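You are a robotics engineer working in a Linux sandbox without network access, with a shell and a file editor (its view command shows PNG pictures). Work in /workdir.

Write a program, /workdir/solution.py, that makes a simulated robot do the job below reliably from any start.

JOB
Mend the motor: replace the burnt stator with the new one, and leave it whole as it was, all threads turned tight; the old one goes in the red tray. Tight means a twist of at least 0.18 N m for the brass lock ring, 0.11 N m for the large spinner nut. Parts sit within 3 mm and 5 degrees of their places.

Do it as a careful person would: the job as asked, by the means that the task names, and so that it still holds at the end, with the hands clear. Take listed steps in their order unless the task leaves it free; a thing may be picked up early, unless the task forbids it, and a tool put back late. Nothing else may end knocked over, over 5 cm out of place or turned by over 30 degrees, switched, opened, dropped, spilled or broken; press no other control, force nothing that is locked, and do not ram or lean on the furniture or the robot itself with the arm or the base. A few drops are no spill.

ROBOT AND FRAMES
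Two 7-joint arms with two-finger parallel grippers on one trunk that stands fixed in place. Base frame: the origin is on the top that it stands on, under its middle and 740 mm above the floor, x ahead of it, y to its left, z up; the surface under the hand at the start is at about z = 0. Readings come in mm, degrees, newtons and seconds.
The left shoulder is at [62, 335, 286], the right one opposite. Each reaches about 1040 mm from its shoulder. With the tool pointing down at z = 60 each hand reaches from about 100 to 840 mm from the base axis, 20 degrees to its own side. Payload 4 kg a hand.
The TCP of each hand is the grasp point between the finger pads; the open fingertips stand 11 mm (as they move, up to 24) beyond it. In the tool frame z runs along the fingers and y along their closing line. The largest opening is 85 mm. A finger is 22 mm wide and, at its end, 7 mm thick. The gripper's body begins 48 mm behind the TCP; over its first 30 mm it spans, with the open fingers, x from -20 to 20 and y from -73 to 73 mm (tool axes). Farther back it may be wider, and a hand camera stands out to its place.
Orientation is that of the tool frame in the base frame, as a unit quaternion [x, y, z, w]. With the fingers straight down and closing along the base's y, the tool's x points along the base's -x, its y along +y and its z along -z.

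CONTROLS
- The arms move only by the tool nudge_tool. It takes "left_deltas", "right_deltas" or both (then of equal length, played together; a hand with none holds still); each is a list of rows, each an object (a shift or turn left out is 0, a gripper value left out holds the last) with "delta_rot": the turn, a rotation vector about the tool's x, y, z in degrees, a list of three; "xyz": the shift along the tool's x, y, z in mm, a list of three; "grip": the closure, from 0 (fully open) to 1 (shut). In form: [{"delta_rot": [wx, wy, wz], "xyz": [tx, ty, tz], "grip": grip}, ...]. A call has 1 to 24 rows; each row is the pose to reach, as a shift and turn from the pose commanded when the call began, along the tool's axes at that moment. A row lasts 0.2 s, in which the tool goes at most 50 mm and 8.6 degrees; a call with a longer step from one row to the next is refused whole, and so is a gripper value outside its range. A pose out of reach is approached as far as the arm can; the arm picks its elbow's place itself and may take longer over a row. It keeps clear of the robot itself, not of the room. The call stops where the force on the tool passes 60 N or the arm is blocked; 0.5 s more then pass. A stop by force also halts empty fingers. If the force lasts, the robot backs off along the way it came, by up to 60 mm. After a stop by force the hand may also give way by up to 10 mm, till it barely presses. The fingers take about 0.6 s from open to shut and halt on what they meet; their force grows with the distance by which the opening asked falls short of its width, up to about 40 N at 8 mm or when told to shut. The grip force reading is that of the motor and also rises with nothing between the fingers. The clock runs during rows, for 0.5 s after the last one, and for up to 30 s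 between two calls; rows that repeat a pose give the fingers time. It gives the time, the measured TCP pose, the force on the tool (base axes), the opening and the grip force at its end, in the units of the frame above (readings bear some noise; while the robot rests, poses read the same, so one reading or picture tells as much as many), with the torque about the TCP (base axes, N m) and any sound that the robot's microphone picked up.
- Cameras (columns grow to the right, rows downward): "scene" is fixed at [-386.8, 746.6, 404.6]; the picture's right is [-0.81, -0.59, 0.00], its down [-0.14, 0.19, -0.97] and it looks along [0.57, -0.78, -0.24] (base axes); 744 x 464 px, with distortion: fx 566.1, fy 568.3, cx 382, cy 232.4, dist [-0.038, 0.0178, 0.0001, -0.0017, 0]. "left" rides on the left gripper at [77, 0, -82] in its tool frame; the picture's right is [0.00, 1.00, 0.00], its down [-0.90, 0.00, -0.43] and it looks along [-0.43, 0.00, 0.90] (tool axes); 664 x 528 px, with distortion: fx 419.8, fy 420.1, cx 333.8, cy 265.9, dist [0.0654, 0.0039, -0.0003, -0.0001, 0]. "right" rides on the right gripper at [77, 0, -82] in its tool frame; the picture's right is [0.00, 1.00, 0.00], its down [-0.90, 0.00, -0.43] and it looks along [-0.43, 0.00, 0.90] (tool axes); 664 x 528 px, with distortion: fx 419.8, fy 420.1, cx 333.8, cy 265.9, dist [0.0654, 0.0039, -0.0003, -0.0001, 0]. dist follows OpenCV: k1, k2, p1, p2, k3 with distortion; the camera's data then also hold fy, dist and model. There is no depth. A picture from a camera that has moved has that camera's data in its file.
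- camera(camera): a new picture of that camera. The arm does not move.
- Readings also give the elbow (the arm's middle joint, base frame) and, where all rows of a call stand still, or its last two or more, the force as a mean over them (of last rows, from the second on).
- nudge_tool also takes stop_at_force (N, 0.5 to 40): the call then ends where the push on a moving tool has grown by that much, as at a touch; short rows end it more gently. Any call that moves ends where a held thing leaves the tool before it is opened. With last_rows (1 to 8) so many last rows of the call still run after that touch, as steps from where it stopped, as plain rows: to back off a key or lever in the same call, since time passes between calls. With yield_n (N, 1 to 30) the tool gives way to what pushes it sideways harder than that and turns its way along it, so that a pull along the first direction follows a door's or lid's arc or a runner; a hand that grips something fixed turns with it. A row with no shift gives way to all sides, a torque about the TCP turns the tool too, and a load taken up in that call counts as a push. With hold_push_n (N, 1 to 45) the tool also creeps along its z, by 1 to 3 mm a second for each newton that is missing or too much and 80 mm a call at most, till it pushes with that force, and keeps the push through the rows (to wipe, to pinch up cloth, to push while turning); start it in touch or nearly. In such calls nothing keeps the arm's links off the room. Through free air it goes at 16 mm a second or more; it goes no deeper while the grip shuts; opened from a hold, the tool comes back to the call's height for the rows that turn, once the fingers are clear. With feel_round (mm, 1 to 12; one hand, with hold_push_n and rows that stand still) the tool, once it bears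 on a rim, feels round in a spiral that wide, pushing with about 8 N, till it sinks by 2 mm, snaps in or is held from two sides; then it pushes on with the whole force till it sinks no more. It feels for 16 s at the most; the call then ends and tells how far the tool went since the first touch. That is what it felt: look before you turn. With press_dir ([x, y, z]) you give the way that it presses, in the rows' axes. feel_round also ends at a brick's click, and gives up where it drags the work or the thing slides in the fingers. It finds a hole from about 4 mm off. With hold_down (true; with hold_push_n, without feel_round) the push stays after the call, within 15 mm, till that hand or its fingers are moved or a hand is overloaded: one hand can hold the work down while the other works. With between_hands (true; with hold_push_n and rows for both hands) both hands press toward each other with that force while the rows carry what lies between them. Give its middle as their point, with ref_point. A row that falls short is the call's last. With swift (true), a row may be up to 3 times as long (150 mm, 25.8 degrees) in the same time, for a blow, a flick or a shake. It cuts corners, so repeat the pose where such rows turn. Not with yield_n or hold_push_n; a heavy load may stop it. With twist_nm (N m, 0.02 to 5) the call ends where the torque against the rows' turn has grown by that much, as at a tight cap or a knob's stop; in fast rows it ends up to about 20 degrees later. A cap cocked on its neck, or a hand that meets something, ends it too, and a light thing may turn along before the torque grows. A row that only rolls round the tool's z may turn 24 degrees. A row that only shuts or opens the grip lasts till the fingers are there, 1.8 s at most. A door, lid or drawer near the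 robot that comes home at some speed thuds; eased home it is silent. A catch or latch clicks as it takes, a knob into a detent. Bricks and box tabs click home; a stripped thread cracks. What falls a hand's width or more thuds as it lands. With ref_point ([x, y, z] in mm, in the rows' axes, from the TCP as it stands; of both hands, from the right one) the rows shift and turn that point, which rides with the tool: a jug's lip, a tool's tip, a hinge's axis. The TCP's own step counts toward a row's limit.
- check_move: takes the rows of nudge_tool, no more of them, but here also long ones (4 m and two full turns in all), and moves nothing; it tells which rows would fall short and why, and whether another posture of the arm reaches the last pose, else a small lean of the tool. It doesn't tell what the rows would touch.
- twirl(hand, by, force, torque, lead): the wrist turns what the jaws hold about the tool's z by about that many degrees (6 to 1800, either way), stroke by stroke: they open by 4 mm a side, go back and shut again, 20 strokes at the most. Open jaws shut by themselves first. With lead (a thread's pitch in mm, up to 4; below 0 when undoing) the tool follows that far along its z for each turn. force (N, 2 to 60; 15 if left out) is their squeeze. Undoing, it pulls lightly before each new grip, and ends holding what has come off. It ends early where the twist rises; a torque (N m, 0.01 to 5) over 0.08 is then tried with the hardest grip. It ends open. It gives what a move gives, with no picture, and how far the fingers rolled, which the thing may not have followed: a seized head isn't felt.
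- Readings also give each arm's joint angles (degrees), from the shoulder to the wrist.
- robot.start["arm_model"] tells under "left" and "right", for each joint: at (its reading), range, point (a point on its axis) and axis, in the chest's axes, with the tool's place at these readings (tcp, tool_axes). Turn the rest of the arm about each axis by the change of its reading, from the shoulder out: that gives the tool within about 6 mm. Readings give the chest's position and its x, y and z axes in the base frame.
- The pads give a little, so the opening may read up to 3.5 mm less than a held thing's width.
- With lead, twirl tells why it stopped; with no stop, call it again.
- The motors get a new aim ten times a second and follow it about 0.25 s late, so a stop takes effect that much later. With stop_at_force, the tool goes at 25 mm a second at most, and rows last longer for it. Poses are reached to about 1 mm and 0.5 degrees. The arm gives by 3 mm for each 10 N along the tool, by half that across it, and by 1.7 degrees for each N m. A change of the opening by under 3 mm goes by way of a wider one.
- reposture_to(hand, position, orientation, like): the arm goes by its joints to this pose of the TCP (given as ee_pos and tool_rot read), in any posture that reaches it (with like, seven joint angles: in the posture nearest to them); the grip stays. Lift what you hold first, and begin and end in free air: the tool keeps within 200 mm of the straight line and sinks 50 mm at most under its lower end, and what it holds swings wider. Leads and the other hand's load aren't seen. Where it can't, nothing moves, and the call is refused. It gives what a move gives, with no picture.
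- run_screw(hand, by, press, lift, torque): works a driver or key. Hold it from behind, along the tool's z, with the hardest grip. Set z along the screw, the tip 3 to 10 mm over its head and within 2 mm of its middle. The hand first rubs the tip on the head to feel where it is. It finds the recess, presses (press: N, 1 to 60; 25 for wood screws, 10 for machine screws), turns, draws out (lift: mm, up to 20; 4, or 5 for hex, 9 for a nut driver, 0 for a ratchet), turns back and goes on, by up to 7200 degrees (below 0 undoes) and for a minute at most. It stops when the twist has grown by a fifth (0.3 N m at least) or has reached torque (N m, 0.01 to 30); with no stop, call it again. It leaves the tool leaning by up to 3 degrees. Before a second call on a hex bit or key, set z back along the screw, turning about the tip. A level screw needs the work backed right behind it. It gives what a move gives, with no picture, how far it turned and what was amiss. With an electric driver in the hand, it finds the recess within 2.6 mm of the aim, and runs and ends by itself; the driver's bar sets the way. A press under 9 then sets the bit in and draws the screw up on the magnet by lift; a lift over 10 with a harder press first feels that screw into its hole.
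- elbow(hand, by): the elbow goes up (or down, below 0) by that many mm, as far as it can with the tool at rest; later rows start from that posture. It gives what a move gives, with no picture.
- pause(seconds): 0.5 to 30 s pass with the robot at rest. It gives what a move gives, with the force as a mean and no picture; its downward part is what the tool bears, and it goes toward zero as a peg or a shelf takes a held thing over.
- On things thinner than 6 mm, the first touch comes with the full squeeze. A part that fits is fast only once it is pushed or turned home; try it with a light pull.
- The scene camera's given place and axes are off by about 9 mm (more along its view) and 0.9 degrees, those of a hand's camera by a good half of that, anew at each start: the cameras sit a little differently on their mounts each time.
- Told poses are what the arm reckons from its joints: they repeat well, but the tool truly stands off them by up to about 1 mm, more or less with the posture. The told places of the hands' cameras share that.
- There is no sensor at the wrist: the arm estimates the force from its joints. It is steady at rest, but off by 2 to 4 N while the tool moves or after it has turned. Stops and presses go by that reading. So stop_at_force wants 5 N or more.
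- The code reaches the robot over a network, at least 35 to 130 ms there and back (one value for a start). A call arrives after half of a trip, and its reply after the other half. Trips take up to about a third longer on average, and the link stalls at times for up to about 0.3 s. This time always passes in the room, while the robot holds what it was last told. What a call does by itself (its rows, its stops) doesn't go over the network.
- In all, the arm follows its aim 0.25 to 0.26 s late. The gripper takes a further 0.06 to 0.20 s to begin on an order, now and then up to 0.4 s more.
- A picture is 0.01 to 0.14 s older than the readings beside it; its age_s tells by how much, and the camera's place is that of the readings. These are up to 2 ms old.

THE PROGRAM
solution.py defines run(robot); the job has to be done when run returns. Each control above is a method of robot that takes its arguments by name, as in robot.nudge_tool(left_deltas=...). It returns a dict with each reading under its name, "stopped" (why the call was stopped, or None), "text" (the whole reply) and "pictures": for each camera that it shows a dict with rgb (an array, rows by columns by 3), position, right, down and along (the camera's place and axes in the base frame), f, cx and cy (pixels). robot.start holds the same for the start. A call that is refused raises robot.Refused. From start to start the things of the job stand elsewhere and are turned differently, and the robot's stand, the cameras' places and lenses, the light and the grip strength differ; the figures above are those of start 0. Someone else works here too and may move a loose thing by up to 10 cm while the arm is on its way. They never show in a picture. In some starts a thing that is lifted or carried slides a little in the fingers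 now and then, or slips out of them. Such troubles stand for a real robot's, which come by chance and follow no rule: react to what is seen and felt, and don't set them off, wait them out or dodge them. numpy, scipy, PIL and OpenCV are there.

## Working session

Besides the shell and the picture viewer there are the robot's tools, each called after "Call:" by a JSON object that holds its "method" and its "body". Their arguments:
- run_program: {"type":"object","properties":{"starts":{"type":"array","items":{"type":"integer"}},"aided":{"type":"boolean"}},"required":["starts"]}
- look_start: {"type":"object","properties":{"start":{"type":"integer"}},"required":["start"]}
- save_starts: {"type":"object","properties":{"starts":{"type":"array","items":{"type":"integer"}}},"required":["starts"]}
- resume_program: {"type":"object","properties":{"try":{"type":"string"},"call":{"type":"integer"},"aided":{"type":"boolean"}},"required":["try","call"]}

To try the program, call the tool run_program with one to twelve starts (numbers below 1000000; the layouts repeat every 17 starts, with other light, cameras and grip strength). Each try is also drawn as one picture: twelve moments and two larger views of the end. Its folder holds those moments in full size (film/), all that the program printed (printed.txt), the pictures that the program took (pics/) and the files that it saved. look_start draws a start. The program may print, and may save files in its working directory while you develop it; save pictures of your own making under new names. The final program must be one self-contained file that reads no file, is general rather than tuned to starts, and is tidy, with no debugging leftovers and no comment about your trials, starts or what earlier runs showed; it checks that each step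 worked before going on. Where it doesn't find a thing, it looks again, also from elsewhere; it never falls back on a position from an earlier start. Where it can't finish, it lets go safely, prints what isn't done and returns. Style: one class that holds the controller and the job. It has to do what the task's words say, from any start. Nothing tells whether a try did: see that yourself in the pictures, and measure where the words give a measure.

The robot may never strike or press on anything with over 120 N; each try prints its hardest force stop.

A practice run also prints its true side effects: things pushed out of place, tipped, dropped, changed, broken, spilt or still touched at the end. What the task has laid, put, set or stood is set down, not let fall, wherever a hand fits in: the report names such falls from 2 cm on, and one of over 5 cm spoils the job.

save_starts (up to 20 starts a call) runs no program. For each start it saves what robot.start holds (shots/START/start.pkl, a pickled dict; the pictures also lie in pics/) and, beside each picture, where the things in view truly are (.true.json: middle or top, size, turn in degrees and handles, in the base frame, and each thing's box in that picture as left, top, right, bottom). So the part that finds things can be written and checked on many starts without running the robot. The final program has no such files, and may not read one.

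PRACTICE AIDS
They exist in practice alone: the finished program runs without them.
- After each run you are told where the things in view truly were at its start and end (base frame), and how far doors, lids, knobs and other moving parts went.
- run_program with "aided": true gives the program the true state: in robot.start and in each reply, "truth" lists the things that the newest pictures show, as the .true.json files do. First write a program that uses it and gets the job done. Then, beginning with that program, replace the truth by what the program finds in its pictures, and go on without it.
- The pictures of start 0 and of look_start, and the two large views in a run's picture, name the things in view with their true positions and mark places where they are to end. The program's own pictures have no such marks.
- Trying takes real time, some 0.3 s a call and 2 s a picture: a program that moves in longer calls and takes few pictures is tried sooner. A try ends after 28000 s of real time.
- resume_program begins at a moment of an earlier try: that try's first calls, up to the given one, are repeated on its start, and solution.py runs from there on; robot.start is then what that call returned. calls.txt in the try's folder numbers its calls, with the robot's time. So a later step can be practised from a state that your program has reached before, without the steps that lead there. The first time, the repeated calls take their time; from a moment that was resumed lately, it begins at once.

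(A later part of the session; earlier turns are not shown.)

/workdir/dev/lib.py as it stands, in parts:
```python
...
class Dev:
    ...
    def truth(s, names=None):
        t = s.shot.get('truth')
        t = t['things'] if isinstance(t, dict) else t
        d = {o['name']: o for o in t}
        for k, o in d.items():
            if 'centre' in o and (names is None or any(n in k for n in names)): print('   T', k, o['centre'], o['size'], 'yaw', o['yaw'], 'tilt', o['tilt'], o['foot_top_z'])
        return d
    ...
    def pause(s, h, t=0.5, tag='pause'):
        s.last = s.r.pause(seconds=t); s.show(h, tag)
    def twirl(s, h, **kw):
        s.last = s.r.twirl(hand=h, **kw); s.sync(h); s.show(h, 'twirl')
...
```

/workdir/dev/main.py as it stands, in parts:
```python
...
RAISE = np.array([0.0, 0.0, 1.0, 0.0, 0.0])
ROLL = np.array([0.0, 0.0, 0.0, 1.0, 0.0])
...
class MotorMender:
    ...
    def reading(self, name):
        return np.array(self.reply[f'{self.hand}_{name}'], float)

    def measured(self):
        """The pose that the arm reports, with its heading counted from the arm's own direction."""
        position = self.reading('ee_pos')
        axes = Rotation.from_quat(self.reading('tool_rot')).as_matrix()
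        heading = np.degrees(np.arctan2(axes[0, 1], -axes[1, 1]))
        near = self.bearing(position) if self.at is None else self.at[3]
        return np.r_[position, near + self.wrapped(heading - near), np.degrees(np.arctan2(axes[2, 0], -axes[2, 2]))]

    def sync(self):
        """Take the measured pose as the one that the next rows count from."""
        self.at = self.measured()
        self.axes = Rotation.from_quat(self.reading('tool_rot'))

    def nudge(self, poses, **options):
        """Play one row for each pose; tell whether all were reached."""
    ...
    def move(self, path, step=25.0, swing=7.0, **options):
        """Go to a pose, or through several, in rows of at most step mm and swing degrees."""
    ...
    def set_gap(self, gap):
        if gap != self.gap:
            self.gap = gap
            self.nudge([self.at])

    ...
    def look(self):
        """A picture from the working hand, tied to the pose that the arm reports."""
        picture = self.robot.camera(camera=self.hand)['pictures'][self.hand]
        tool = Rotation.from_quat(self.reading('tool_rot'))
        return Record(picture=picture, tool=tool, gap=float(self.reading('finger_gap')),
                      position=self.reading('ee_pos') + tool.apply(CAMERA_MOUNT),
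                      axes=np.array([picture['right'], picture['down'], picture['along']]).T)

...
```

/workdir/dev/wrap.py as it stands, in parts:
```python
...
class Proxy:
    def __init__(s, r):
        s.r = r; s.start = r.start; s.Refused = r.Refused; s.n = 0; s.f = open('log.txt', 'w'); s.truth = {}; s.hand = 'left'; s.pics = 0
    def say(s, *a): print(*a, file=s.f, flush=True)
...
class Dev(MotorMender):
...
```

```bash
cd /workdir; sed -E 's/stopped in row ([0-9]+) \(left hand\): the force on the tool changed.*/FSTOP\1/; s/stopped in row ([0-9]+) \(left hand\): the torque grew.*/TSTOP\1/' runs/012_start0/log.txt > /tmp/l.txt; grep -E "SPOT|heard|stopped|STOP|twist" /tmp/l.txt | grep -v "^>" | cut -c1-200; tail -22 /tmp/l.txt | cut -c1-200
```

```text
   SPOT new stator pic 3 exp [ 177.4 -178.3    0. ] reach 283 d [-159.7   -9.2] true ([19.0, -188.0, 9.0], 0.0, 'tilt', 0, 'yaw', 93.0)
   SPOT new stator pic 3 exp [  17.6 -187.4    0. ] reach 10 d [ 0.1 -0.1] true ([19.0, -188.0, 9.0], 0.0, 'tilt', 0, 'yaw', 93.0)
   SPOT rotor pic 7 exp [159.7 -99.9  37. ] reach 8 d [-0.3  1.2] true ([160.0, -100.0, 71.0], 37.0, 'tilt', 0, 'yaw', -90.0)
33 nudge l 18 {'stop_at_force': 25} t 69.9 [159.2, -100.0, 124.4] az -76.4 F [-0.7, 1.4, -4.5] Tz -0.18 gap 47.9 gf 39.6 q [58, 34, -28, 102, 20, 49, -19] heard: pop
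   SPOT rotor pic 8 exp [182.  26.   0.] reach 14 d [-0.   0.1] true ([183.0, 26.0, 34.0], 0.0, 'tilt', 0, 'yaw', -90.0)
   SPOT lock ring pic 9 exp [159.7 -99.9  66. ] reach 8 d [ 0.3 -0.4] true ([160.0, -100.0, 70.0], 66.0, 'tilt', 0, 'yaw', 27.0)
   SPOT lock ring pic 10 exp [  38. -102.    0.] reach 14 d [-0.6 -1.5] true ([38.0, -103.0, 5.0], 0.0, 'tilt', 0, 'yaw', -33.0)
   SPOT collar pic 11 exp [159.7 -99.9  57. ] reach 8 d [-0.9  5.5] true ([159.0, -100.0, 60.0], 57.0, 'tilt', 0, 'yaw', -91.0)
   SPOT collar pic 12 exp [ 230. -198.    0.] reach 14 d [-0.1 -0.2] true ([230.0, -198.0, 3.0], 0.0, 'tilt', 0, 'yaw', -61.0)
   SPOT burnt stator pic 13 exp [159.7 -99.9  39. ] reach 8 d [-0.4 -0.7] true ([160.0, -100.0, 48.0], 39.0, 'tilt', 0, 'yaw', -90.0)
   SPOT burnt stator pic 14 exp [395.1 266.    4. ] reach 14 d [-0.5  0.7] true ([395.0, 267.0, 13.0], 4.0, 'tilt', 0, 'yaw', -120.0)
   SPOT new stator pic 15 exp [  17.7 -187.5   -0. ] reach 14 d [-0.3 -0.7] true ([19.0, -188.0, 9.0], 0.0, 'tilt', 0, 'yaw', 93.0)
   SPOT new stator pic 16 exp [  17.4 -188.2   -0. ] reach 8 d [0.6 0. ] true ([19.0, -188.0, 9.0], 0.0, 'tilt', 0, 'yaw', 93.0)
   SPOT new stator pic 17 exp [160.7 -99.7  81.4] reach 10 d [0.1 0.4] true ([161.0, -99.0, 90.0], 81.0, 'tilt', 0, 'yaw', 136.0)
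   SPOT new stator pic 18 exp [159.7 -99.9  39. ] reach 3 d [0.3 0.1] true ([160.0, -100.0, 48.0], 39.0, 'tilt', 0, 'yaw', 135.0)
   SPOT collar pic 19 exp [ 229.9 -198.2    0. ] reach 14 d [-0.4 -0.2] true ([230.0, -198.0, 3.0], 0.0, 'tilt', 0, 'yaw', -61.0)
   SPOT collar pic 20 exp [ 229.4 -198.4    0. ] reach 8 d [-0.6  1.4] true ([230.0, -198.0, 5.0], 0.0, 'tilt', 5, 'yaw', -59.0)
   SPOT collar pic 21 exp [159.5 -98.4  80.2] reach 10 d [0.2 0. ] true ([160.0, -99.0, 85.0], 81.0, 'tilt', 5, 'yaw', -64.0)
   SPOT collar pic 22 exp [159.7 -99.9  57. ] reach 3 d [-0.6 -0.3] true ([160.0, -100.0, 60.0], 57.0, 'tilt', 0, 'yaw', -63.0)
   SPOT lock ring pic 23 exp [  37.4 -103.5    0. ] reach 14 d [-0.3  0. ] true ([38.0, -103.0, 5.0], 0.0, 'tilt', 0, 'yaw', -33.0)
   SPOT lock ring pic 24 exp [  37.1 -103.5    0. ] reach 8 d [ 0.4 -0.3] true ([38.0, -103.0, 5.0], 0.0, 'tilt', 0, 'yaw', -26.0)
   SPOT lock ring pic 25 exp [160.2 -99.6  81.1] reach 10 d [0.  0.1] true ([161.0, -99.0, 86.0], 81.0, 'tilt', 0, 'yaw', -10.0)
   SPOT lock ring pic 26 exp [159.7 -99.9  66. ] reach 3 d [-0.2 -0.6] true ([160.0, -100.0, 70.0], 66.0, 'tilt', 0, 'yaw', -10.0)
222 nudge l 10 {'twist_nm': 0.3} t 343.1 [160.0, -99.9, 90.1] az -131.8 F [-4.2, 0.5, 0.8] Tz 0.14 gap 26.1 gf 39.8 q [40, 52, -62, 104, 53, 60, 8]
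229 nudge l 10 {'twist_nm': 0.3} t 353.4 [160.0, -99.4, 89.9] az -132.2 F [-2.0, 4.4, 0.9] Tz 0.06 gap 24.1 gf 40.1 q [73, 34, -5, 105, 4, 42, 52]
236 nudge l 10 {'twist_nm': 0.3} t 363.4 [160.2, -99.6, 89.2] az -132.0 F [-1.5, 3.1, 1.1] Tz -0.08 gap 25.7 gf 39.5 q [91, 35, 21, 106, -17, 43, 71]
242 nudge l 10 {'twist_nm': 0.3} t 373.3 [160.1, -99.5, 89.1] az -132.5 F [-2.8, 1.5, 0.6] Tz 0.11 gap 25.7 gf 39.4 q [94, 35, 25, 106, -20, 43, 74]
249 nudge l 10 {'twist_nm': 0.3} t 383.9 [160.0, -99.9, 88.6] az -132.2 F [-1.8, 3.2, -1.1] Tz -0.01 gap 24.1 gf 39.9 q [94, 36, 25, 105, -20, 44, 74]
256 nudge l 10 {'twist_nm': 0.3} t 394.4 [160.2, -99.4, 88.7] az -132.5 F [-3.8, 4.2, 1.3] Tz 0.08 gap 25.7 gf 40.0 q [93, 35, 24, 106, -20, 43, 74]
263 nudge l 10 {'twist_nm': 0.3} t 406.0 [160.3, -99.4, 88.2] az -132.1 F [-2.5, 1.6, 3.7] Tz -0.06 gap 25.7 gf 39.5 q [93, 35, 24, 106, -20, 43, 74]
268 nudge l 10 {'twist_nm': 0.3} t 415.1 [160.0, -99.8, 88.0] az -132.4 F [-6.2, 0.3, 2.9] Tz 0.21 gap 24.1 gf 39.8 q [93, 35, 24, 106, -19, 43, 73]
275 nudge l 22 {'twist_nm': 0.3} t 427.6 [160.4, -99.7, 88.1] az -131.7 F [-5.6, 2.8, 1.2] Tz 0.06 gap 25.7 gf 39.9 q [93, 35, 24, 106, -20, 44, 74]
279 nudge l 22 {'twist_nm': 0.3} t 435.7 [159.8, -99.8, 87.1] az -43.7 F [0.1, 2.1, -0.3] Tz -0.23 gap 24.1 gf 39.5 q [107, 41, 47, 106, -39, 50, 3] TSTOP7
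< ring_twist 0.18
293 nudge l 22 {'twist_nm': 0.3} t 451.4 [160.3, -100.0, 87.9] az -14.1 F [2.2, -0.8, -2.3] Tz 0.02 gap 24.8 gf 40.2 q [112, 44, 55, 106, -44, 54, -22] TSTOP2
< ring_twist 0.15999999999999998
304 nudge l 22 {'twist_nm': 0.3} t 463.8 [159.4, -99.9, 87.7] az -13.2 F [0.2, -1.0, 0.6] Tz -0.31 gap 24.1 gf 39.8 q [112, 44, 55, 106, -44, 54, -23] TSTOP2
< ring_twist 0.14666666666666667
318 nudge l 22 {'twist_nm': 0.3} t 478.9 [159.6, -99.8, 88.5] az -15.1 F [-0.5, -2.4, 0.9] Tz -0.21 gap 24.1 gf 39.7 q [110, 43, 53, 106, -43, 54, -22] TSTOP2
< ring_twist 0.24
   SPOT rotor pic 27 exp [182.   26.1   0. ] reach 14 d [0.  0.2] true ([183.0, 26.0, 34.0], 0.0, 'tilt', 0, 'yaw', -90.0)
   SPOT rotor pic 28 exp [182.   26.2  -0. ] reach 8 d [0.3 0.4] true ([182.0, 26.0, 34.0], 0.0, 'tilt', 0, 'yaw', -90.0)
   SPOT rotor pic 29 exp [160.8 -99.4  81.3] reach 10 d [-0.3  0.4] true ([161.0, -100.0, 115.0], 82.0, 'tilt', 0, 'yaw', -90.0)
   SPOT rotor pic 30 exp [159.7 -99.9  37. ] reach 3 d [-0.   0.5] true ([160.0, -100.0, 72.0], 38.0, 'tilt', 0, 'yaw', -90.0)
< spin_plan (np.float64(0.34898086416183105), np.float64(-75.65101913583815), np.int64(0))
> best_pose    
< best_pose [160.1 -99.9  82.3 -75.7   0.1]
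339 nudge l 11  t 508.5 [161.0, -99.8, 126.6] az -75.3 F [0.6, 0.2, -0.1] Tz 0.09 gap 48.5 gf 39.5 q [104, 35, 42, 104, -28, 52, 25]
> slid
340 camera pic 29
   SPOT rotor pic 29 exp [160.8 -99.4  81.3] reach 10 d [-0.3  0.4] true ([161.0, -100.0, 115.0], 82.0, 'tilt', 0, 'yaw', -90.0)
< slid False
> thread_on 
341 nudge l 2  t 509.6 [160.9, -100.3, 122.7] az -75.3 F [-0.5, -0.1, 0.5] Tz 0.19 gap 48.5 gf 39.6 q [104, 35, 41, 104, -29, 52, 26]
342 nudge l 2  t 510.6 [160.4, -99.2, 122.5] az -75.8 F [-1.1, 0.1, -0.7] Tz 0.12 gap 48.5 gf 39.9 q [104, 35, 41, 104, -29, 52, 26]
343 nudge l 2  t 511.6 [159.3, -100.0, 122.1] az -75.8 F [-1.2, 0.4, -0.4] Tz 0.03 gap 48.5 gf 39.6 q [104, 35, 41, 104, -29, 52, 26]
344 nudge l 2  t 512.5 [160.8, -100.0, 122.5] az -75.8 F [0.1, -0.1, -0.4] Tz 0.07 gap 48.5 gf 39.2 q [104, 35, 41, 104, -29, 52, 26]
345 nudge l 18 {'stop_at_force': 10} t 516.7 [160.1, -100.1, 83.1] az -75.8 F [-0.9, 3.7, 3.8] Tz -0.17 gap 48.5 gf 39.2 q [102, 38, 38, 106, -32, 46, 28]
< thread_on True
346 nudge l 1  t 518.1 [160.1, -100.1, 83.3] az -75.8 F [0.3, 2.6, 0.2] Tz -0.14 gap 63.4 gf 0.1 q [102, 38, 38, 106, -32, 46, 28]
347 nudge l 7  t 520.1 [160.7, -100.3, 155.7] az -75.8 F [-1.0, 1.7, -1.2] Tz -0.09 gap 63.4 gf 0.0 q [104, 31, 41, 102, -24, 56, 22]
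348 camera pic 30
   SPOT rotor pic 30 exp [159.7 -99.9  37. ] reach 3 d [-0.   0.5] true ([160.0, -100.0, 72.0], 38.0, 'tilt', 0, 'yaw', -90.0)
< put_on_post True
> withdraw
349 nudge l 5  t 521.8 [161.2, -100.0, 250.0] az -75.7 F [0.7, 1.0, -0.1] Tz -0.1 gap 63.4 gf 0.1 q [108, 25, 46, 92, -19, 71, 18]
```

View /workdir/runs/012_start0/film.png

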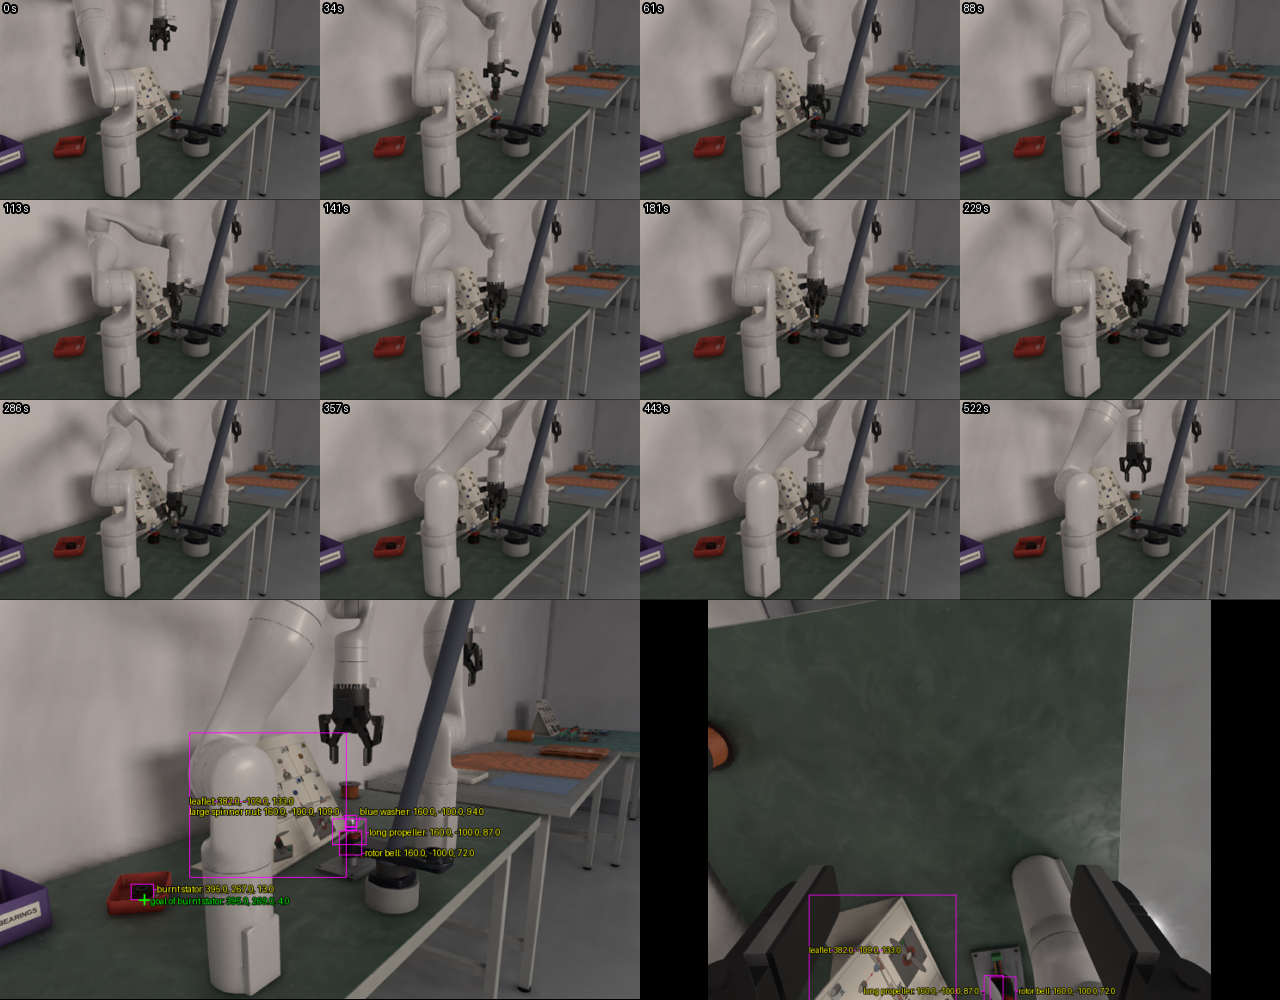

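```bash
cd /workdir && sed -n '/^279 /,/^300 /p' /tmp/l.txt | cut -c1-170; cat > dev/e2.py <<'E'

def run(robot):
    d = Dev(Proxy(robot)); d.views = []; d.spots = []
    d.sync(); d.gap = 0; say = d.robot.say
    d.set_gap(40)
    P = np.array([159.7, -99.9, 88.2, -15, 0])
    d.move(P)
    say('zero moves')
    for i in range(3): d.move(P)
    for i in range(2): d.reply = d.robot.pause(seconds=1)
    say('small moves')
    for dx in (0.3, 0.6, 0.9, 0.6, 0.3, 0, 0.05, 0): d.move(P + [dx, 0, 0, 0, 0])
    say('up down')
    for dz in (3, 0, 3, 0, 20, 0): d.move(P + dz * RAISE)
    say('with force stop')
    for dz in (3, 0, 3, 0, 20, 0): d.move(P + dz * RAISE, step=2.5, stop_at_force=20)
    say('long hold')
    for dz in (3, 0, 3, 0): d.nudge([P + dz * RAISE] * 8)
    say('torque')
    d.set_gap(0)
    for a in (0, 2, 4, 6, 8, 11, 14, 18, 24, 30, 40, 50, 60, 80):
        d.move(P - a * ROLL, swing=2); d.reply = d.robot.pause(seconds=2)
        if a in (0, 4, 8, 14, 30, 80): d.look(); say(d.robot.truth['brass lock ring'])
    d.set_gap(40); d.reply = d.robot.pause(seconds=2); d.reply = d.robot.pause(seconds=2)
    say('undo'); d.set_gap(0)
    for a in (2, 4, 6, 8, 10, 12, 14, 18, 24):
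        d.move(P + (a - 80) * ROLL, swing=2); d.reply = d.robot.pause(seconds=2); d.look(); say(d.robot.truth['brass lock ring'])
E
python3 - <<'E'
import re
s=open('/workdir/dev/wrap.py').read()
s=s.replace("s.r = r; s.start = r.start;","s.r = r; s.start = dict(r.start); s.start.setdefault('arm_model', {'left': {'point': [[60., 330., 0]]}, 'right': {'point': [[60., -330., 0]]}});")
open('/workdir/dev/wrap.py','w').write(s)
E
cat dev/main.py dev/wrap.py dev/e2.py > solution.py; grep -n "^27[89] " runs/012_start0/calls.txt
```

```text
279 nudge l 22 {'twist_nm': 0.3} t 435.7 [159.8, -99.8, 87.1] az -43.7 F [0.1, 2.1, -0.3] Tz -0.23 gap 24.1 gf 39.5 q [107, 41, 47, 106, -39, 50, 3] TSTOP7
280 nudge l 6  t 437.5 [159.8, -99.8, 87.1] az -46.8 F [0.1, -1.1, -0.9] Tz 0.21 gap 24.1 gf 39.6 q [107, 41, 46, 106, -38, 50, 5]
> ring_twist
281 pause l 0 {'seconds': 0.5} t 438.6 [159.8, -99.8, 87.1] az -47.0 F [0.5, -0.5, -0.3] Tz 0.22 gap 24.1 gf 40.2 q [107, 41, 46, 106, -38, 50, 5]
282 pause l 0 {'seconds': 0.5} t 439.7 [159.8, -99.8, 87.1] az -47.0 F [0.5, -0.7, -0.7] Tz 0.2 gap 24.1 gf 40.0 q [107, 41, 46, 106, -38, 50, 5]
283 pause l 0 {'seconds': 0.5} t 440.7 [159.8, -99.8, 87.1] az -47.1 F [0.3, -0.6, -0.2] Tz 0.21 gap 24.1 gf 39.6 q [107, 41, 46, 106, -38, 50, 5]
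284 nudge l 1  t 441.7 [159.8, -99.8, 87.0] az -47.1 F [-0.3, -0.7, -0.5] Tz -0.03 gap 39.9 gf 0.3 q [107, 41, 46, 106, -38, 50, 5]
285 pause l 0 {'seconds': 0.5} t 442.8 [159.8, -99.8, 87.1] az -47.1 F [-0.4, -0.9, -0.7] Tz 0.01 gap 39.9 gf 0.1 q [107, 41, 46, 106, -38, 50, 5]
286 pause l 0 {'seconds': 0.5} t 443.9 [159.8, -99.8, 87.1] az -47.1 F [-0.1, -1.0, -0.6] Tz 0.04 gap 39.9 gf 0.1 q [107, 41, 46, 106, -38, 50, 5]
287 pause l 0 {'seconds': 0.5} t 444.9 [159.8, -99.8, 87.0] az -47.1 F [0.0, -1.0, -0.6] Tz 0.04 gap 39.9 gf 0.0 q [107, 41, 46, 106, -38, 50, 5]
< ring_twist 0.18
288 nudge l 3  t 446.3 [159.9, -100.5, 87.8] az -11.4 F [-1.3, 0.3, 0.1] Tz 0.01 gap 39.9 gf 0.1 q [112, 45, 56, 106, -45, 55, -24]
289 nudge l 2  t 447.3 [159.5, -99.5, 87.8] az -12.0 F [-1.5, 1.2, 1.2] Tz -0.01 gap 39.9 gf 0.1 q [112, 44, 56, 107, -46, 55, -23]
290 nudge l 2  t 448.3 [159.5, -99.5, 87.7] az -12.0 F [-1.6, 0.7, 1.0] Tz -0.04 gap 39.9 gf 0.1 q [112, 44, 56, 107, -46, 55, -23]
291 nudge l 2  t 449.2 [160.1, -100.2, 87.9] az -11.9 F [-2.0, 0.4, 1.8] Tz -0.06 gap 39.9 gf 0.0 q [112, 45, 56, 106, -45, 55, -24]
292 nudge l 1  t 450.4 [160.1, -100.0, 87.9] az -11.9 F [-2.3, 1.4, 2.7] Tz -0.03 gap 25.1 gf 40.2 q [112, 45, 56, 106, -45, 55, -24]
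293 nudge l 22 {'twist_nm': 0.3} t 451.4 [160.3, -100.0, 87.9] az -14.1 F [2.2, -0.8, -2.3] Tz 0.02 gap 24.8 gf 40.2 q [112, 44, 55, 106, -44, 54, -22] TSTOP2
294 nudge l 6  t 453.1 [160.2, -100.0, 87.9] az -17.2 F [1.8, -2.4, -3.0] Tz 0.36 gap 24.8 gf 40.0 q [111, 44, 54, 106, -44, 54, -20]
> ring_twist
295 pause l 0 {'seconds': 0.5} t 454.2 [160.2, -100.0, 87.9] az -17.4 F [2.3, -2.7, -3.5] Tz 0.3 gap 24.8 gf 39.9 q [111, 44, 54, 106, -44, 54, -19]
296 pause l 0 {'seconds': 0.5} t 455.3 [160.2, -100.0, 87.9] az -17.5 F [2.1, -2.4, -4.3] Tz 0.08 gap 24.8 gf 40.3 q [111, 44, 54, 106, -44, 54, -19]
297 pause l 0 {'seconds': 0.5} t 456.3 [160.2, -100.0, 87.9] az -17.5 F [2.7, -1.8, -3.9] Tz 0.04 gap 24.8 gf 39.8 q [111, 44, 54, 106, -44, 54, -19]
298 nudge l 1  t 457.5 [160.3, -100.0, 87.9] az -18.1 F [3.6, -1.8, -3.5] Tz -0.02 gap 39.6 gf 0.1 q [111, 44, 54, 106, -44, 54, -19]
299 pause l 0 {'seconds': 0.5} t 458.6 [160.3, -100.0, 87.9] az -18.1 F [3.5, -1.6, -3.3] Tz 0.0 gap 39.6 gf 0.1 q [111, 44, 54, 106, -44, 54, -19]
300 pause l 0 {'seconds': 0.5} t 459.6 [160.3, -100.0, 87.9] az -18.1 F [3.4, -1.4, -3.6] Tz -0.01 gap 39.6 gf 0.1 q [111, 44, 54, 106, -44, 54, -19]
278:278 432.8 s nudge_tool
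279:279 435.7 s nudge_tool
```

Call:
{"method": "resume_program", "body": {"try": "012_start0", "call": 279, "aided": true}}

```text
start 0: the program ran to its end; ended at 580 s after 97 calls; force stops 0; side effects: ms ring is still touched; picture: runs/013_start0/film.png
truly, at the start (base frame, mm): long propeller middle [160.0, -100.0, 86.0], turned -75.0 degrees; blue washer middle [160.0, -100.0, 93.0], turned -90.0 degrees; rotor bell middle [160.0, -100.0, 71.0], turned -90.0 degrees; large spinner nut middle [160.0, -100.0, 108.0], turned -90.0 degrees; scrap top [395.0, 269.0, 4.0], turned 138.0 degrees; leaflet middle [382.0, -109.0, 133.0], turned -82.0 degrees; red tray middle [395.0, 269.0, 14.0], turned 138.0 degrees
truly, at the end (base frame, mm): new stator middle [160.0, -100.0, 48.0], turned 135.0 degrees; white spacer collar middle [160.0, -100.0, 60.0], turned -63.0 degrees; long propeller middle [183.0, 26.0, 49.0], turned -75.0 degrees; blue washer middle [183.0, 26.0, 56.0], turned -90.0 degrees; brass lock ring middle [160.0, -100.0, 67.0], turned -37.0 degrees; rotor bell middle [183.0, 26.0, 34.0], turned -90.0 degrees; large spinner nut middle [183.0, 26.0, 71.0], turned -90.0 degrees; burnt stator middle [395.0, 267.0, 13.0], turned -120.0 degrees; scrap top [395.0, 269.0, 4.0], turned 138.0 degrees; leaflet middle [382.0, -109.0, 133.0], turned -82.0 degrees; red tray middle [395.0, 269.0, 14.0], turned 138.0 degrees
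```

```bash
cd /workdir && grep -v "camera" runs/013_start0/log.txt | sed -E "s/ gf .*\]//; s/ t [0-9.]+//; s/\{'name.*'yaw'/yaw/; s/, 'tilt.*//; s/\{'seconds': .\}//" | cut -c1-130
```

```text
1 nudge l 1  [160.0, -99.8, 86.7] az -43.1 F [-0.1, 0.3, -0.5] Tz -0.02 gap 39.9
2 nudge l 6  [159.4, -100.4, 88.5] az -14.4 F [-0.5, 1.8, 0.4] Tz 0.07 gap 39.9
zero moves
3 nudge l 2  [159.5, -100.3, 88.5] az -14.4 F [-0.5, 1.6, 0.0] Tz 0.09 gap 39.9
4 nudge l 2  [159.5, -100.3, 88.5] az -14.4 F [-0.5, 1.7, 0.3] Tz 0.08 gap 39.9
5 nudge l 2  [159.5, -100.3, 88.5] az -14.4 F [-0.5, 1.7, 0.2] Tz 0.06 gap 39.9
6 pause l 0  [159.5, -100.3, 88.5] az -14.4 F [-0.5, 1.0, 0.0] Tz 0.1 gap 39.9
7 pause l 0  [159.5, -100.3, 88.5] az -14.4 F [-0.3, 1.1, 0.0] Tz 0.11 gap 39.9
small moves
8 nudge l 2  [160.4, -99.6, 88.3] az -14.4 F [-0.7, 0.6, 0.6] Tz 0.1 gap 39.9
9 nudge l 2  [160.3, -99.7, 88.4] az -14.4 F [-1.0, 0.9, 0.9] Tz 0.09 gap 39.9
10 nudge l 2  [160.4, -99.7, 88.3] az -14.4 F [-1.2, 0.9, 1.0] Tz 0.09 gap 39.9
11 nudge l 2  [160.4, -99.7, 88.4] az -14.4 F [-1.3, 1.0, 1.2] Tz 0.08 gap 39.9
12 nudge l 2  [160.4, -99.7, 88.4] az -14.4 F [-1.4, 0.9, 1.3] Tz 0.05 gap 39.9
13 nudge l 2  [160.4, -99.7, 88.4] az -14.4 F [-1.7, 0.8, 1.2] Tz 0.07 gap 39.9
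14 nudge l 2  [160.4, -99.7, 88.4] az -14.4 F [-1.7, 0.7, 1.1] Tz 0.06 gap 39.9
15 nudge l 2  [160.4, -99.7, 88.4] az -14.4 F [-1.5, 0.6, 1.0] Tz 0.06 gap 39.9
up down
16 nudge l 2  [159.6, -99.7, 91.3] az -14.4 F [-0.6, -1.1, -0.3] Tz 0.02 gap 39.9
17 nudge l 2  [159.8, -100.0, 88.5] az -14.4 F [0.7, -0.7, -1.5] Tz 0.1 gap 39.9
18 nudge l 2  [159.3, -99.9, 91.4] az -14.4 F [1.4, -0.3, -2.3] Tz -0.02 gap 39.9
19 nudge l 2  [159.4, -100.0, 88.6] az -14.4 F [2.8, -0.1, -1.3] Tz -0.01 gap 39.9
20 nudge l 2  [159.6, -100.3, 108.8] az -14.4 F [1.9, -2.9, -0.3] Tz 0.03 gap 39.9
21 nudge l 2  [159.6, -99.5, 88.1] az -14.4 F [1.8, 1.0, 1.1] Tz 0.03 gap 39.9
with force stop
22 nudge l 3 {'stop_at_force': 20} [159.9, -99.6, 91.0] az -14.4 F [-1.4, 0.8, -1.6] Tz -0.09 gap 39.9
23 nudge l 3 {'stop_at_force': 20} [159.8, -99.6, 88.2] az -14.4 F [0.0, 1.0, 0.0] Tz -0.01 gap 39.9
24 nudge l 3 {'stop_at_force': 20} [159.8, -99.9, 91.4] az -14.4 F [-0.4, -2.1, 0.2] Tz 0.05 gap 39.9
25 nudge l 3 {'stop_at_force': 20} [159.4, -100.2, 88.5] az -14.4 F [0.5, 0.6, 0.5] Tz 0.08 gap 39.9
26 nudge l 10 {'stop_at_force': 20} [159.6, -99.8, 108.2] az -14.4 F [-0.1, -2.9, 1.3] Tz -0.13 gap 39.9
27 nudge l 10 {'stop_at_force': 20} [159.7, -100.0, 88.1] az -14.4 F [-0.5, 1.6, -0.8] Tz 0.15 gap 39.9
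long hold
28 nudge l 8  [159.3, -99.9, 91.4] az -14.4 F [0.4, 1.5, -2.7] Tz 0.06 gap 39.9
29 nudge l 8  [159.7, -100.0, 88.2] az -14.4 F [0.8, 2.4, -0.9] Tz 0.15 gap 39.9
30 nudge l 8  [159.6, -99.5, 91.3] az -14.4 F [0.1, 1.5, -2.0] Tz 0.07 gap 39.9
31 nudge l 8  [159.4, -99.7, 88.5] az -14.4 F [-2.4, 1.1, -1.2] Tz 0.09 gap 39.9
torque
32 nudge l 1  [159.4, -99.9, 88.5] az -14.4 F [-3.0, 1.1, -0.5] Tz 0.07 gap 25.7
33 nudge l 2  [159.4, -100.0, 88.5] az -14.4 F [-3.7, 0.8, 1.0] Tz 0.05 gap 25.7
34 pause l 0  [159.4, -100.0, 88.5] az -14.4 F [-3.8, -0.3, -0.3] Tz 0.03 gap 25.7
yaw: -21.0
36 nudge l 3  [159.4, -100.0, 88.5] az -16.3 F [-2.8, 0.0, -0.7] Tz 0.33 gap 25.7
37 pause l 0  [159.4, -100.0, 88.5] az -16.4 F [-3.3, -0.3, -1.2] Tz 0.24 gap 25.7
38 nudge l 3  [159.4, -100.0, 88.5] az -17.9 F [-2.5, 0.3, -0.7] Tz 0.27 gap 25.7
39 pause l 0  [159.4, -100.0, 88.5] az -18.2 F [-2.3, 1.2, -1.3] Tz 0.18 gap 25.7
yaw: -25.0
41 nudge l 3  [159.5, -100.0, 88.5] az -20.0 F [-1.1, 2.3, -2.1] Tz 0.32 gap 25.7
42 pause l 0  [159.5, -99.9, 88.5] az -20.3 F [-1.5, 2.9, -2.6] Tz 0.23 gap 25.7
43 nudge l 3  [159.7, -100.0, 88.5] az -22.3 F [-1.3, 2.4, -2.1] Tz 0.25 gap 26.1
44 pause l 0  [159.6, -100.0, 88.4] az -22.4 F [-0.7, 1.3, -1.8] Tz 0.15 gap 26.1
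yaw: -26.0
46 nudge l 3  [159.4, -99.9, 88.4] az -24.8 F [-0.1, 1.4, -0.9] Tz 0.34 gap 26.1
47 pause l 0  [159.4, -99.9, 88.4] az -25.2 F [-0.2, 2.3, -1.1] Tz 0.06 gap 26.1
48 nudge l 3  [159.6, -100.0, 88.4] az -28.2 F [-0.2, 2.3, -1.7] Tz 0.23 gap 26.1
49 pause l 0  [159.6, -100.1, 88.4] az -28.5 F [-1.2, 1.5, -1.7] Tz 0.07 gap 26.1
yaw: -27.0
51 nudge l 4  [159.9, -100.1, 88.2] az -32.2 F [-1.3, 1.7, -1.1] Tz 0.17 gap 26.1
52 pause l 0  [159.9, -100.1, 88.2] az -32.4 F [-0.8, 0.7, -1.2] Tz 0.18 gap 26.1
53 nudge l 5  [159.5, -99.9, 88.2] az -38.4 F [-1.1, 0.1, -2.1] Tz 0.05 gap 25.7
54 pause l 0  [159.5, -99.9, 88.2] az -38.4 F [-1.5, -0.2, -2.3] Tz 0.05 gap 25.1
55 nudge l 5  [159.6, -99.8, 88.1] az -44.6 F [0.5, 1.6, -3.4] Tz -0.08 gap 24.8
56 pause l 0  [159.6, -99.9, 88.1] az -44.7 F [-0.9, 2.9, -3.5] Tz -0.14 gap 24.8
yaw: -27.0
58 nudge l 7  [159.5, -99.7, 88.1] az -54.0 F [-0.3, 1.7, -2.4] Tz 0.3 gap 24.1
59 pause l 0  [159.5, -99.7, 88.1] az -54.3 F [-0.6, 1.6, -2.0] Tz 0.27 gap 24.1
60 nudge l 7  [159.6, -99.7, 88.1] az -63.8 F [-2.6, 1.7, -4.2] Tz 0.37 gap 24.4
61 pause l 0  [159.6, -99.7, 88.0] az -64.0 F [-0.8, 2.1, -2.8] Tz 0.28 gap 24.4
62 nudge l 7  [159.6, -99.3, 87.9] az -74.0 F [-2.4, 0.6, -1.8] Tz 0.58 gap 25.7
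63 pause l 0  [159.7, -99.4, 88.0] az -74.2 F [-1.5, 0.2, -2.7] Tz 0.38 gap 25.7
64 nudge l 12  [159.7, -100.1, 88.3] az -94.2 F [-0.3, -1.3, -5.5] Tz 0.09 gap 25.7
65 pause l 0  [159.7, -100.1, 88.4] az -94.8 F [-1.6, -1.1, -5.2] Tz -0.08 gap 25.7
yaw: -39.0
67 nudge l 1  [159.8, -100.1, 88.2] az -94.8 F [-1.5, -0.7, -3.6] Tz 0.15 gap 40.3
68 pause l 0  [159.7, -100.1, 88.4] az -94.8 F [-1.8, -0.4, -3.0] Tz 0.14 gap 40.3
69 pause l 0  [159.7, -100.1, 88.4] az -94.8 F [-1.4, -0.1, -2.8] Tz 0.1 gap 40.3
undo
70 nudge l 1  [159.7, -100.1, 88.4] az -94.8 F [-1.4, 0.4, -2.6] Tz -0.08 gap 25.7
71 nudge l 3  [159.7, -100.2, 88.4] az -93.2 F [-2.1, 0.6, -3.7] Tz -0.27 gap 25.7
72 pause l 0  [159.7, -100.1, 88.3] az -92.9 F [-1.0, 0.2, -4.2] Tz -0.19 gap 25.7
yaw: -39.0
74 nudge l 3  [159.7, -100.2, 88.3] az -91.1 F [-0.1, 2.0, -3.5] Tz -0.17 gap 25.7
75 pause l 0  [159.8, -100.1, 88.2] az -90.6 F [-0.5, 1.7, -1.8] Tz 0.01 gap 25.7
yaw: -38.0
77 nudge l 3  [159.8, -100.2, 88.2] az -88.9 F [-0.6, 0.7, -3.7] Tz -0.21 gap 25.7
78 pause l 0  [159.8, -100.2, 88.2] az -88.7 F [-0.9, -0.2, -3.8] Tz 0.02 gap 25.7
yaw: -38.0
80 nudge l 3  [159.8, -100.1, 88.1] az -87.0 F [-0.9, 1.0, -3.4] Tz -0.17 gap 26.1
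81 pause l 0  [159.8, -100.0, 88.1] az -86.6 F [-1.0, 1.1, -3.4] Tz 0.04 gap 26.1
yaw: -38.0
83 nudge l 3  [159.8, -100.3, 88.0] az -85.1 F [-2.4, 1.0, -3.4] Tz 0.04 gap 26.1
84 pause l 0  [159.8, -100.2, 88.0] az -84.7 F [-1.7, 0.6, -4.1] Tz 0.07 gap 26.1
yaw: -37.0
86 nudge l 3  [159.8, -100.3, 88.0] az -83.0 F [0.3, 1.2, -5.4] Tz 0.04 gap 26.1
87 pause l 0  [159.8, -100.3, 87.9] az -82.7 F [0.9, 1.2, -4.8] Tz 0.14 gap 26.1
yaw: -37.0
89 nudge l 3  [159.8, -100.2, 87.9] az -80.8 F [0.6, -0.6, -4.6] Tz -0.19 gap 26.1
90 pause l 0  [159.8, -100.1, 87.9] az -80.3 F [1.3, -0.8, -4.1] Tz 0.23 gap 26.1
yaw: -37.0
92 nudge l 4  [159.8, -99.7, 87.9] az -76.8 F [-1.4, 1.9, -3.7] Tz -0.17 gap 26.1
93 pause l 0  [159.7, -99.6, 87.8] az -76.5 F [-1.9, 2.2, -3.2] Tz 0.05 gap 25.7
yaw: -37.0
95 nudge l 5  [159.7, -99.6, 87.9] az -70.4 F [0.1, 1.3, -4.9] Tz 0.02 gap 25.1
96 pause l 0  [159.7, -99.6, 87.8] az -70.0 F [-0.9, 1.7, -3.0] Tz 0.0 gap 25.1
yaw: -37.0
```

```bash
cd /workdir && grep -h "T brass" runs/00[5-9]_start0/printed.txt runs/010_start0/printed.txt | sed -E 's/.*\] yaw//' | tr '\n' ';'; cat > dev/e2.py <<'E'

def run(robot):
    d = Dev(Proxy(robot)); d.views = []; d.spots = []
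    d.sync(); d.gap = 0; say = d.robot.say
    P = d.at.copy()
    def step(a):
        d.move(P + a * ROLL, swing=2); t = d.reading('torque')[2]; g = d.reading('finger_gap'); d.look()
        say('R', a, 'az %.1f' % d.measured()[3], 'T', t, 'gap', g, 'yaw', d.robot.truth['brass lock ring']['yaw'])
    for a in [0, 3, 6, 9, 12, 15, 20, 25, 30, 40, 50, 60, 50, 40, 35, 30, 25, 20, 15, 12, 9, 6, 3, 0, -3, -6, -9, -12, -15, -18, -21, -24, -27, -30, -24, -21, -18, -15, -12, -9, -6, -3, 0, 5, 10, 15, 20, 30, 40]: step(a)
    for tq in (0.1, 0.18, 0.25, 0.35, 0.6):
        d.reply = d.robot.twirl(hand='left', by=90, force=30, torque=tq, lead=1); d.look()
        say('R twirl', tq, d.robot.truth['brass lock ring']['yaw'])
E
cat dev/main.py dev/wrap.py dev/e2.py > solution.py
```

```text
 -90.0 tilt 0 [63.0, 72.0]; -36.0 tilt 0 [63.0, 72.0]; 77.0 tilt 0 [63.0, 72.0]; -163.0 tilt 0 [64.0, 73.0]; -56.0 tilt 0 [64.0, 73.0]; 65.0 tilt 0 [64.0, 73.0]; -176.0 tilt 0 [65.0, 74.0]; -57.0 tilt 0 [65.0, 74.0]; 63.0 tilt 0 [65.0, 74.0]; -178.0 tilt 0 [66.0, 75.0]; 71.0 tilt 1 [71.0, 80.0]; 71.0 tilt 1 [86.0, 96.0]; 17.0 tilt 0 [0.0, 9.0]; 17.0 tilt 0 [0.0, 9.0]; 17.0 tilt 0 [0.0, 9.0]; 17.0 tilt 0 [0.0, 9.0]; 17.0 tilt 0 [0.0, 9.0]; 17.0 tilt 0 [0.0, 9.0]; 17.0 tilt 0 [0.0, 9.0]; 17.0 tilt 0 [0.0, 9.0]; 56.0 tilt 0 [79.0, 88.0]; 56.0 tilt 0 [66.0, 75.0]; -63.0 tilt 0 [66.0, 75.0]; -177.0 tilt 0 [65.0, 74.0]; 62.0 tilt 0 [65.0, 74.0]; 43.0 tilt 0 [65.0, 74.0]; -78.0 tilt 0 [65.0, 74.0]; 162.0 tilt 0 [64.0, 73.0]; 49.0 tilt 0 [64.0, 73.0]; -72.0 tilt 0 [64.0, 73.0]; 169.0 tilt 0 [63.0, 72.0]; 67.0 tilt 0 [63.0, 72.0]; 56.0 tilt 0 [63.0, 72.0]; 56.0 tilt 0 [63.0, 72.0]; 56.0 tilt 0 [63.0, 72.0]; 56.0 tilt 0 [63.0, 72.0];
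```

Call:
{"method": "resume_program", "body": {"try": "012_start0", "call": 279, "aided": true}}

```text
start 0: the program ran to its end; ended at 570 s after 108 calls; force stops 0; side effects: none; picture: runs/014_start0/film.png
truly, at the start (base frame, mm): long propeller middle [160.0, -100.0, 86.0], turned -75.0 degrees; blue washer middle [160.0, -100.0, 93.0], turned -90.0 degrees; rotor bell middle [160.0, -100.0, 71.0], turned -90.0 degrees; large spinner nut middle [160.0, -100.0, 108.0], turned -90.0 degrees; scrap top [395.0, 269.0, 4.0], turned 138.0 degrees; leaflet middle [382.0, -109.0, 133.0], turned -82.0 degrees; red tray middle [395.0, 269.0, 14.0], turned 138.0 degrees
truly, at the end (base frame, mm): new stator middle [160.0, -100.0, 48.0], turned 135.0 degrees; white spacer collar middle [160.0, -100.0, 60.0], turned -63.0 degrees; long propeller middle [183.0, 26.0, 49.0], turned -75.0 degrees; blue washer middle [183.0, 26.0, 56.0], turned -90.0 degrees; brass lock ring middle [160.0, -100.0, 67.0], turned -49.0 degrees; rotor bell middle [183.0, 26.0, 34.0], turned -90.0 degrees; large spinner nut middle [183.0, 26.0, 71.0], turned -90.0 degrees; burnt stator middle [395.0, 267.0, 13.0], turned -120.0 degrees; scrap top [395.0, 269.0, 4.0], turned 138.0 degrees; leaflet middle [382.0, -109.0, 133.0], turned -82.0 degrees; red tray middle [395.0, 269.0, 14.0], turned 138.0 degrees
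```

```bash
cd /workdir && grep -E "^R|twirl|heard" runs/014_start0/log.txt | cut -c1-330
```

```text
R 0 az -43.4 T -0.08 gap 24.1 yaw -21.0
R 3 az -40.6 T -0.07 gap 24.1 yaw -18.0
R 6 az -37.4 T -0.06 gap 24.1 yaw -15.0
R 9 az -34.6 T -0.1 gap 24.1 yaw -12.0
R 12 az -31.4 T -0.01 gap 24.1 yaw -9.0
R 15 az -28.4 T 0.05 gap 24.1 yaw -6.0
R 20 az -23.5 T 0.05 gap 24.1 yaw -1.0
R 25 az -18.5 T 0.05 gap 24.1 yaw 4.0
R 30 az -13.2 T -0.03 gap 24.1 yaw 9.0
R 40 az -3.2 T -0.14 gap 24.1 yaw 19.0
R 50 az 6.9 T -0.07 gap 24.1 yaw 29.0
R 60 az 16.7 T -0.01 gap 24.1 yaw 39.0
R 50 az 6.8 T -0.11 gap 24.1 yaw 29.0
R 40 az -2.9 T 0.03 gap 24.1 yaw 19.0
R 35 az -8.0 T -0.01 gap 24.1 yaw 14.0
R 30 az -13.3 T -0.16 gap 24.1 yaw 9.0
R 25 az -18.1 T -0.08 gap 24.1 yaw 4.0
R 20 az -23.1 T -0.09 gap 24.1 yaw -1.0
R 15 az -27.9 T 0.05 gap 24.1 yaw -5.0
R 12 az -31.0 T 0.07 gap 24.1 yaw -8.0
R 9 az -34.0 T 0.15 gap 24.1 yaw -11.0
R 6 az -36.8 T 0.04 gap 24.1 yaw -14.0
R 3 az -39.6 T 0.14 gap 24.1 yaw -17.0
R 0 az -42.8 T 0.21 gap 24.1 yaw -20.0
R -3 az -45.8 T 0.17 gap 24.1 yaw -23.0
R -6 az -48.8 T 0.38 gap 24.1 yaw -25.0
R -9 az -51.6 T 0.19 gap 24.1 yaw -28.0
R -12 az -54.6 T 0.26 gap 24.4 yaw -30.0
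R -15 az -57.6 T 0.34 gap 24.4 yaw -33.0
R -18 az -60.5 T 0.23 gap 24.4 yaw -36.0
R -21 az -63.3 T 0.42 gap 24.4 yaw -38.0
R -24 az -66.1 T 0.56 gap 24.8 yaw -39.0
R -27 az -69.3 T 0.45 gap 25.1 yaw -39.0
R -30 az -72.3 T 0.31 gap 25.1 yaw -40.0
R -24 az -66.8 T 0.41 gap 24.8 yaw -40.0
R -21 az -64.2 T -0.06 gap 24.4 yaw -40.0
R -18 az -61.6 T -0.26 gap 24.1 yaw -40.0
R -15 az -59.1 T -0.39 gap 24.4 yaw -39.0
R -12 az -55.8 T -0.38 gap 24.4 yaw -36.0
R -9 az -52.7 T -0.14 gap 24.4 yaw -33.0
R -6 az -49.9 T -0.17 gap 24.4 yaw -30.0
R -3 az -46.8 T -0.26 gap 24.4 yaw -27.0
R 0 az -43.5 T -0.22 gap 24.4 yaw -24.0
R 5 az -38.4 T -0.1 gap 24.4 yaw -19.0
R 10 az -33.5 T -0.19 gap 24.4 yaw -14.0
R 15 az -28.5 T -0.19 gap 24.4 yaw -9.0
R 20 az -23.3 T -0.2 gap 24.4 yaw -3.0
R 30 az -13.3 T -0.16 gap 24.4 yaw 7.0
R 40 az -3.3 T -0.09 gap 24.4 yaw 17.0
99 twirl l 0 {'by': 90, 'force': 30, 'torque': 0.1, 'lead': 1} t 517.5 [160.1, -100.0, 86.5] az -24.5 F [-0.4, -0.7, -1.2] Tz -0.16 gap 37.3 gf 0.1 q [105, 40, 43, 106, -36, 49, -19] fingers rolled: 12.0 strokes: 2 stopped: the twist at the wrist rose to the torque asked for
R twirl 0.1 -3.0
101 twirl l 0 {'by': 90, 'force': 30, 'torque': 0.18, 'lead': 1} t 529.8 [160.1, -100.1, 86.5] az -37.2 F [0.6, -1.7, 0.3] Tz 0.1 gap 36.0 gf 0.1 q [103, 39, 39, 106, -32, 48, -10] fingers rolled: 2.0 strokes: 2 stopped: the twist at the wrist rose to the torque asked for
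R twirl 0.18 -15.0
103 twirl l 0 {'by': 90, 'force': 30, 'torque': 0.25, 'lead': 1} t 541.6 [160.1, -100.1, 86.3] az -47.3 F [-0.7, 1.8, -0.6] Tz -0.07 gap 36.0 gf 0.0 q [100, 38, 36, 106, -29, 46, -3] fingers rolled: 2.0 strokes: 2 stopped: the twist at the wrist rose to the torque asked for
R twirl 0.25 -26.0
105 twirl l 0 {'by': 90, 'force': 30, 'torque': 0.35, 'lead': 1} t 553.6 [160.1, -100.2, 86.3] az -54.5 F [-0.4, -1.1, -0.1] Tz 0.01 gap 36.0 gf 0.1 q [99, 37, 32, 106, -27, 45, 2] fingers rolled: 2.0 strokes: 2 stopped: the twist at the wrist rose to the torque asked for
R twirl 0.35 -33.0
107 twirl l 0 {'by': 90, 'force': 30, 'torque': 0.6, 'lead': 1} t 570.2 [158.8, -100.6, 86.7] az -145.2 F [-3.6, 1.6, -2.4] Tz 0.03 gap 37.0 gf 0.0 q [67, 36, -15, 104, 13, 42, 56] fingers rolled: 90.0 strokes: 3
R twirl 0.6 -49.0
```

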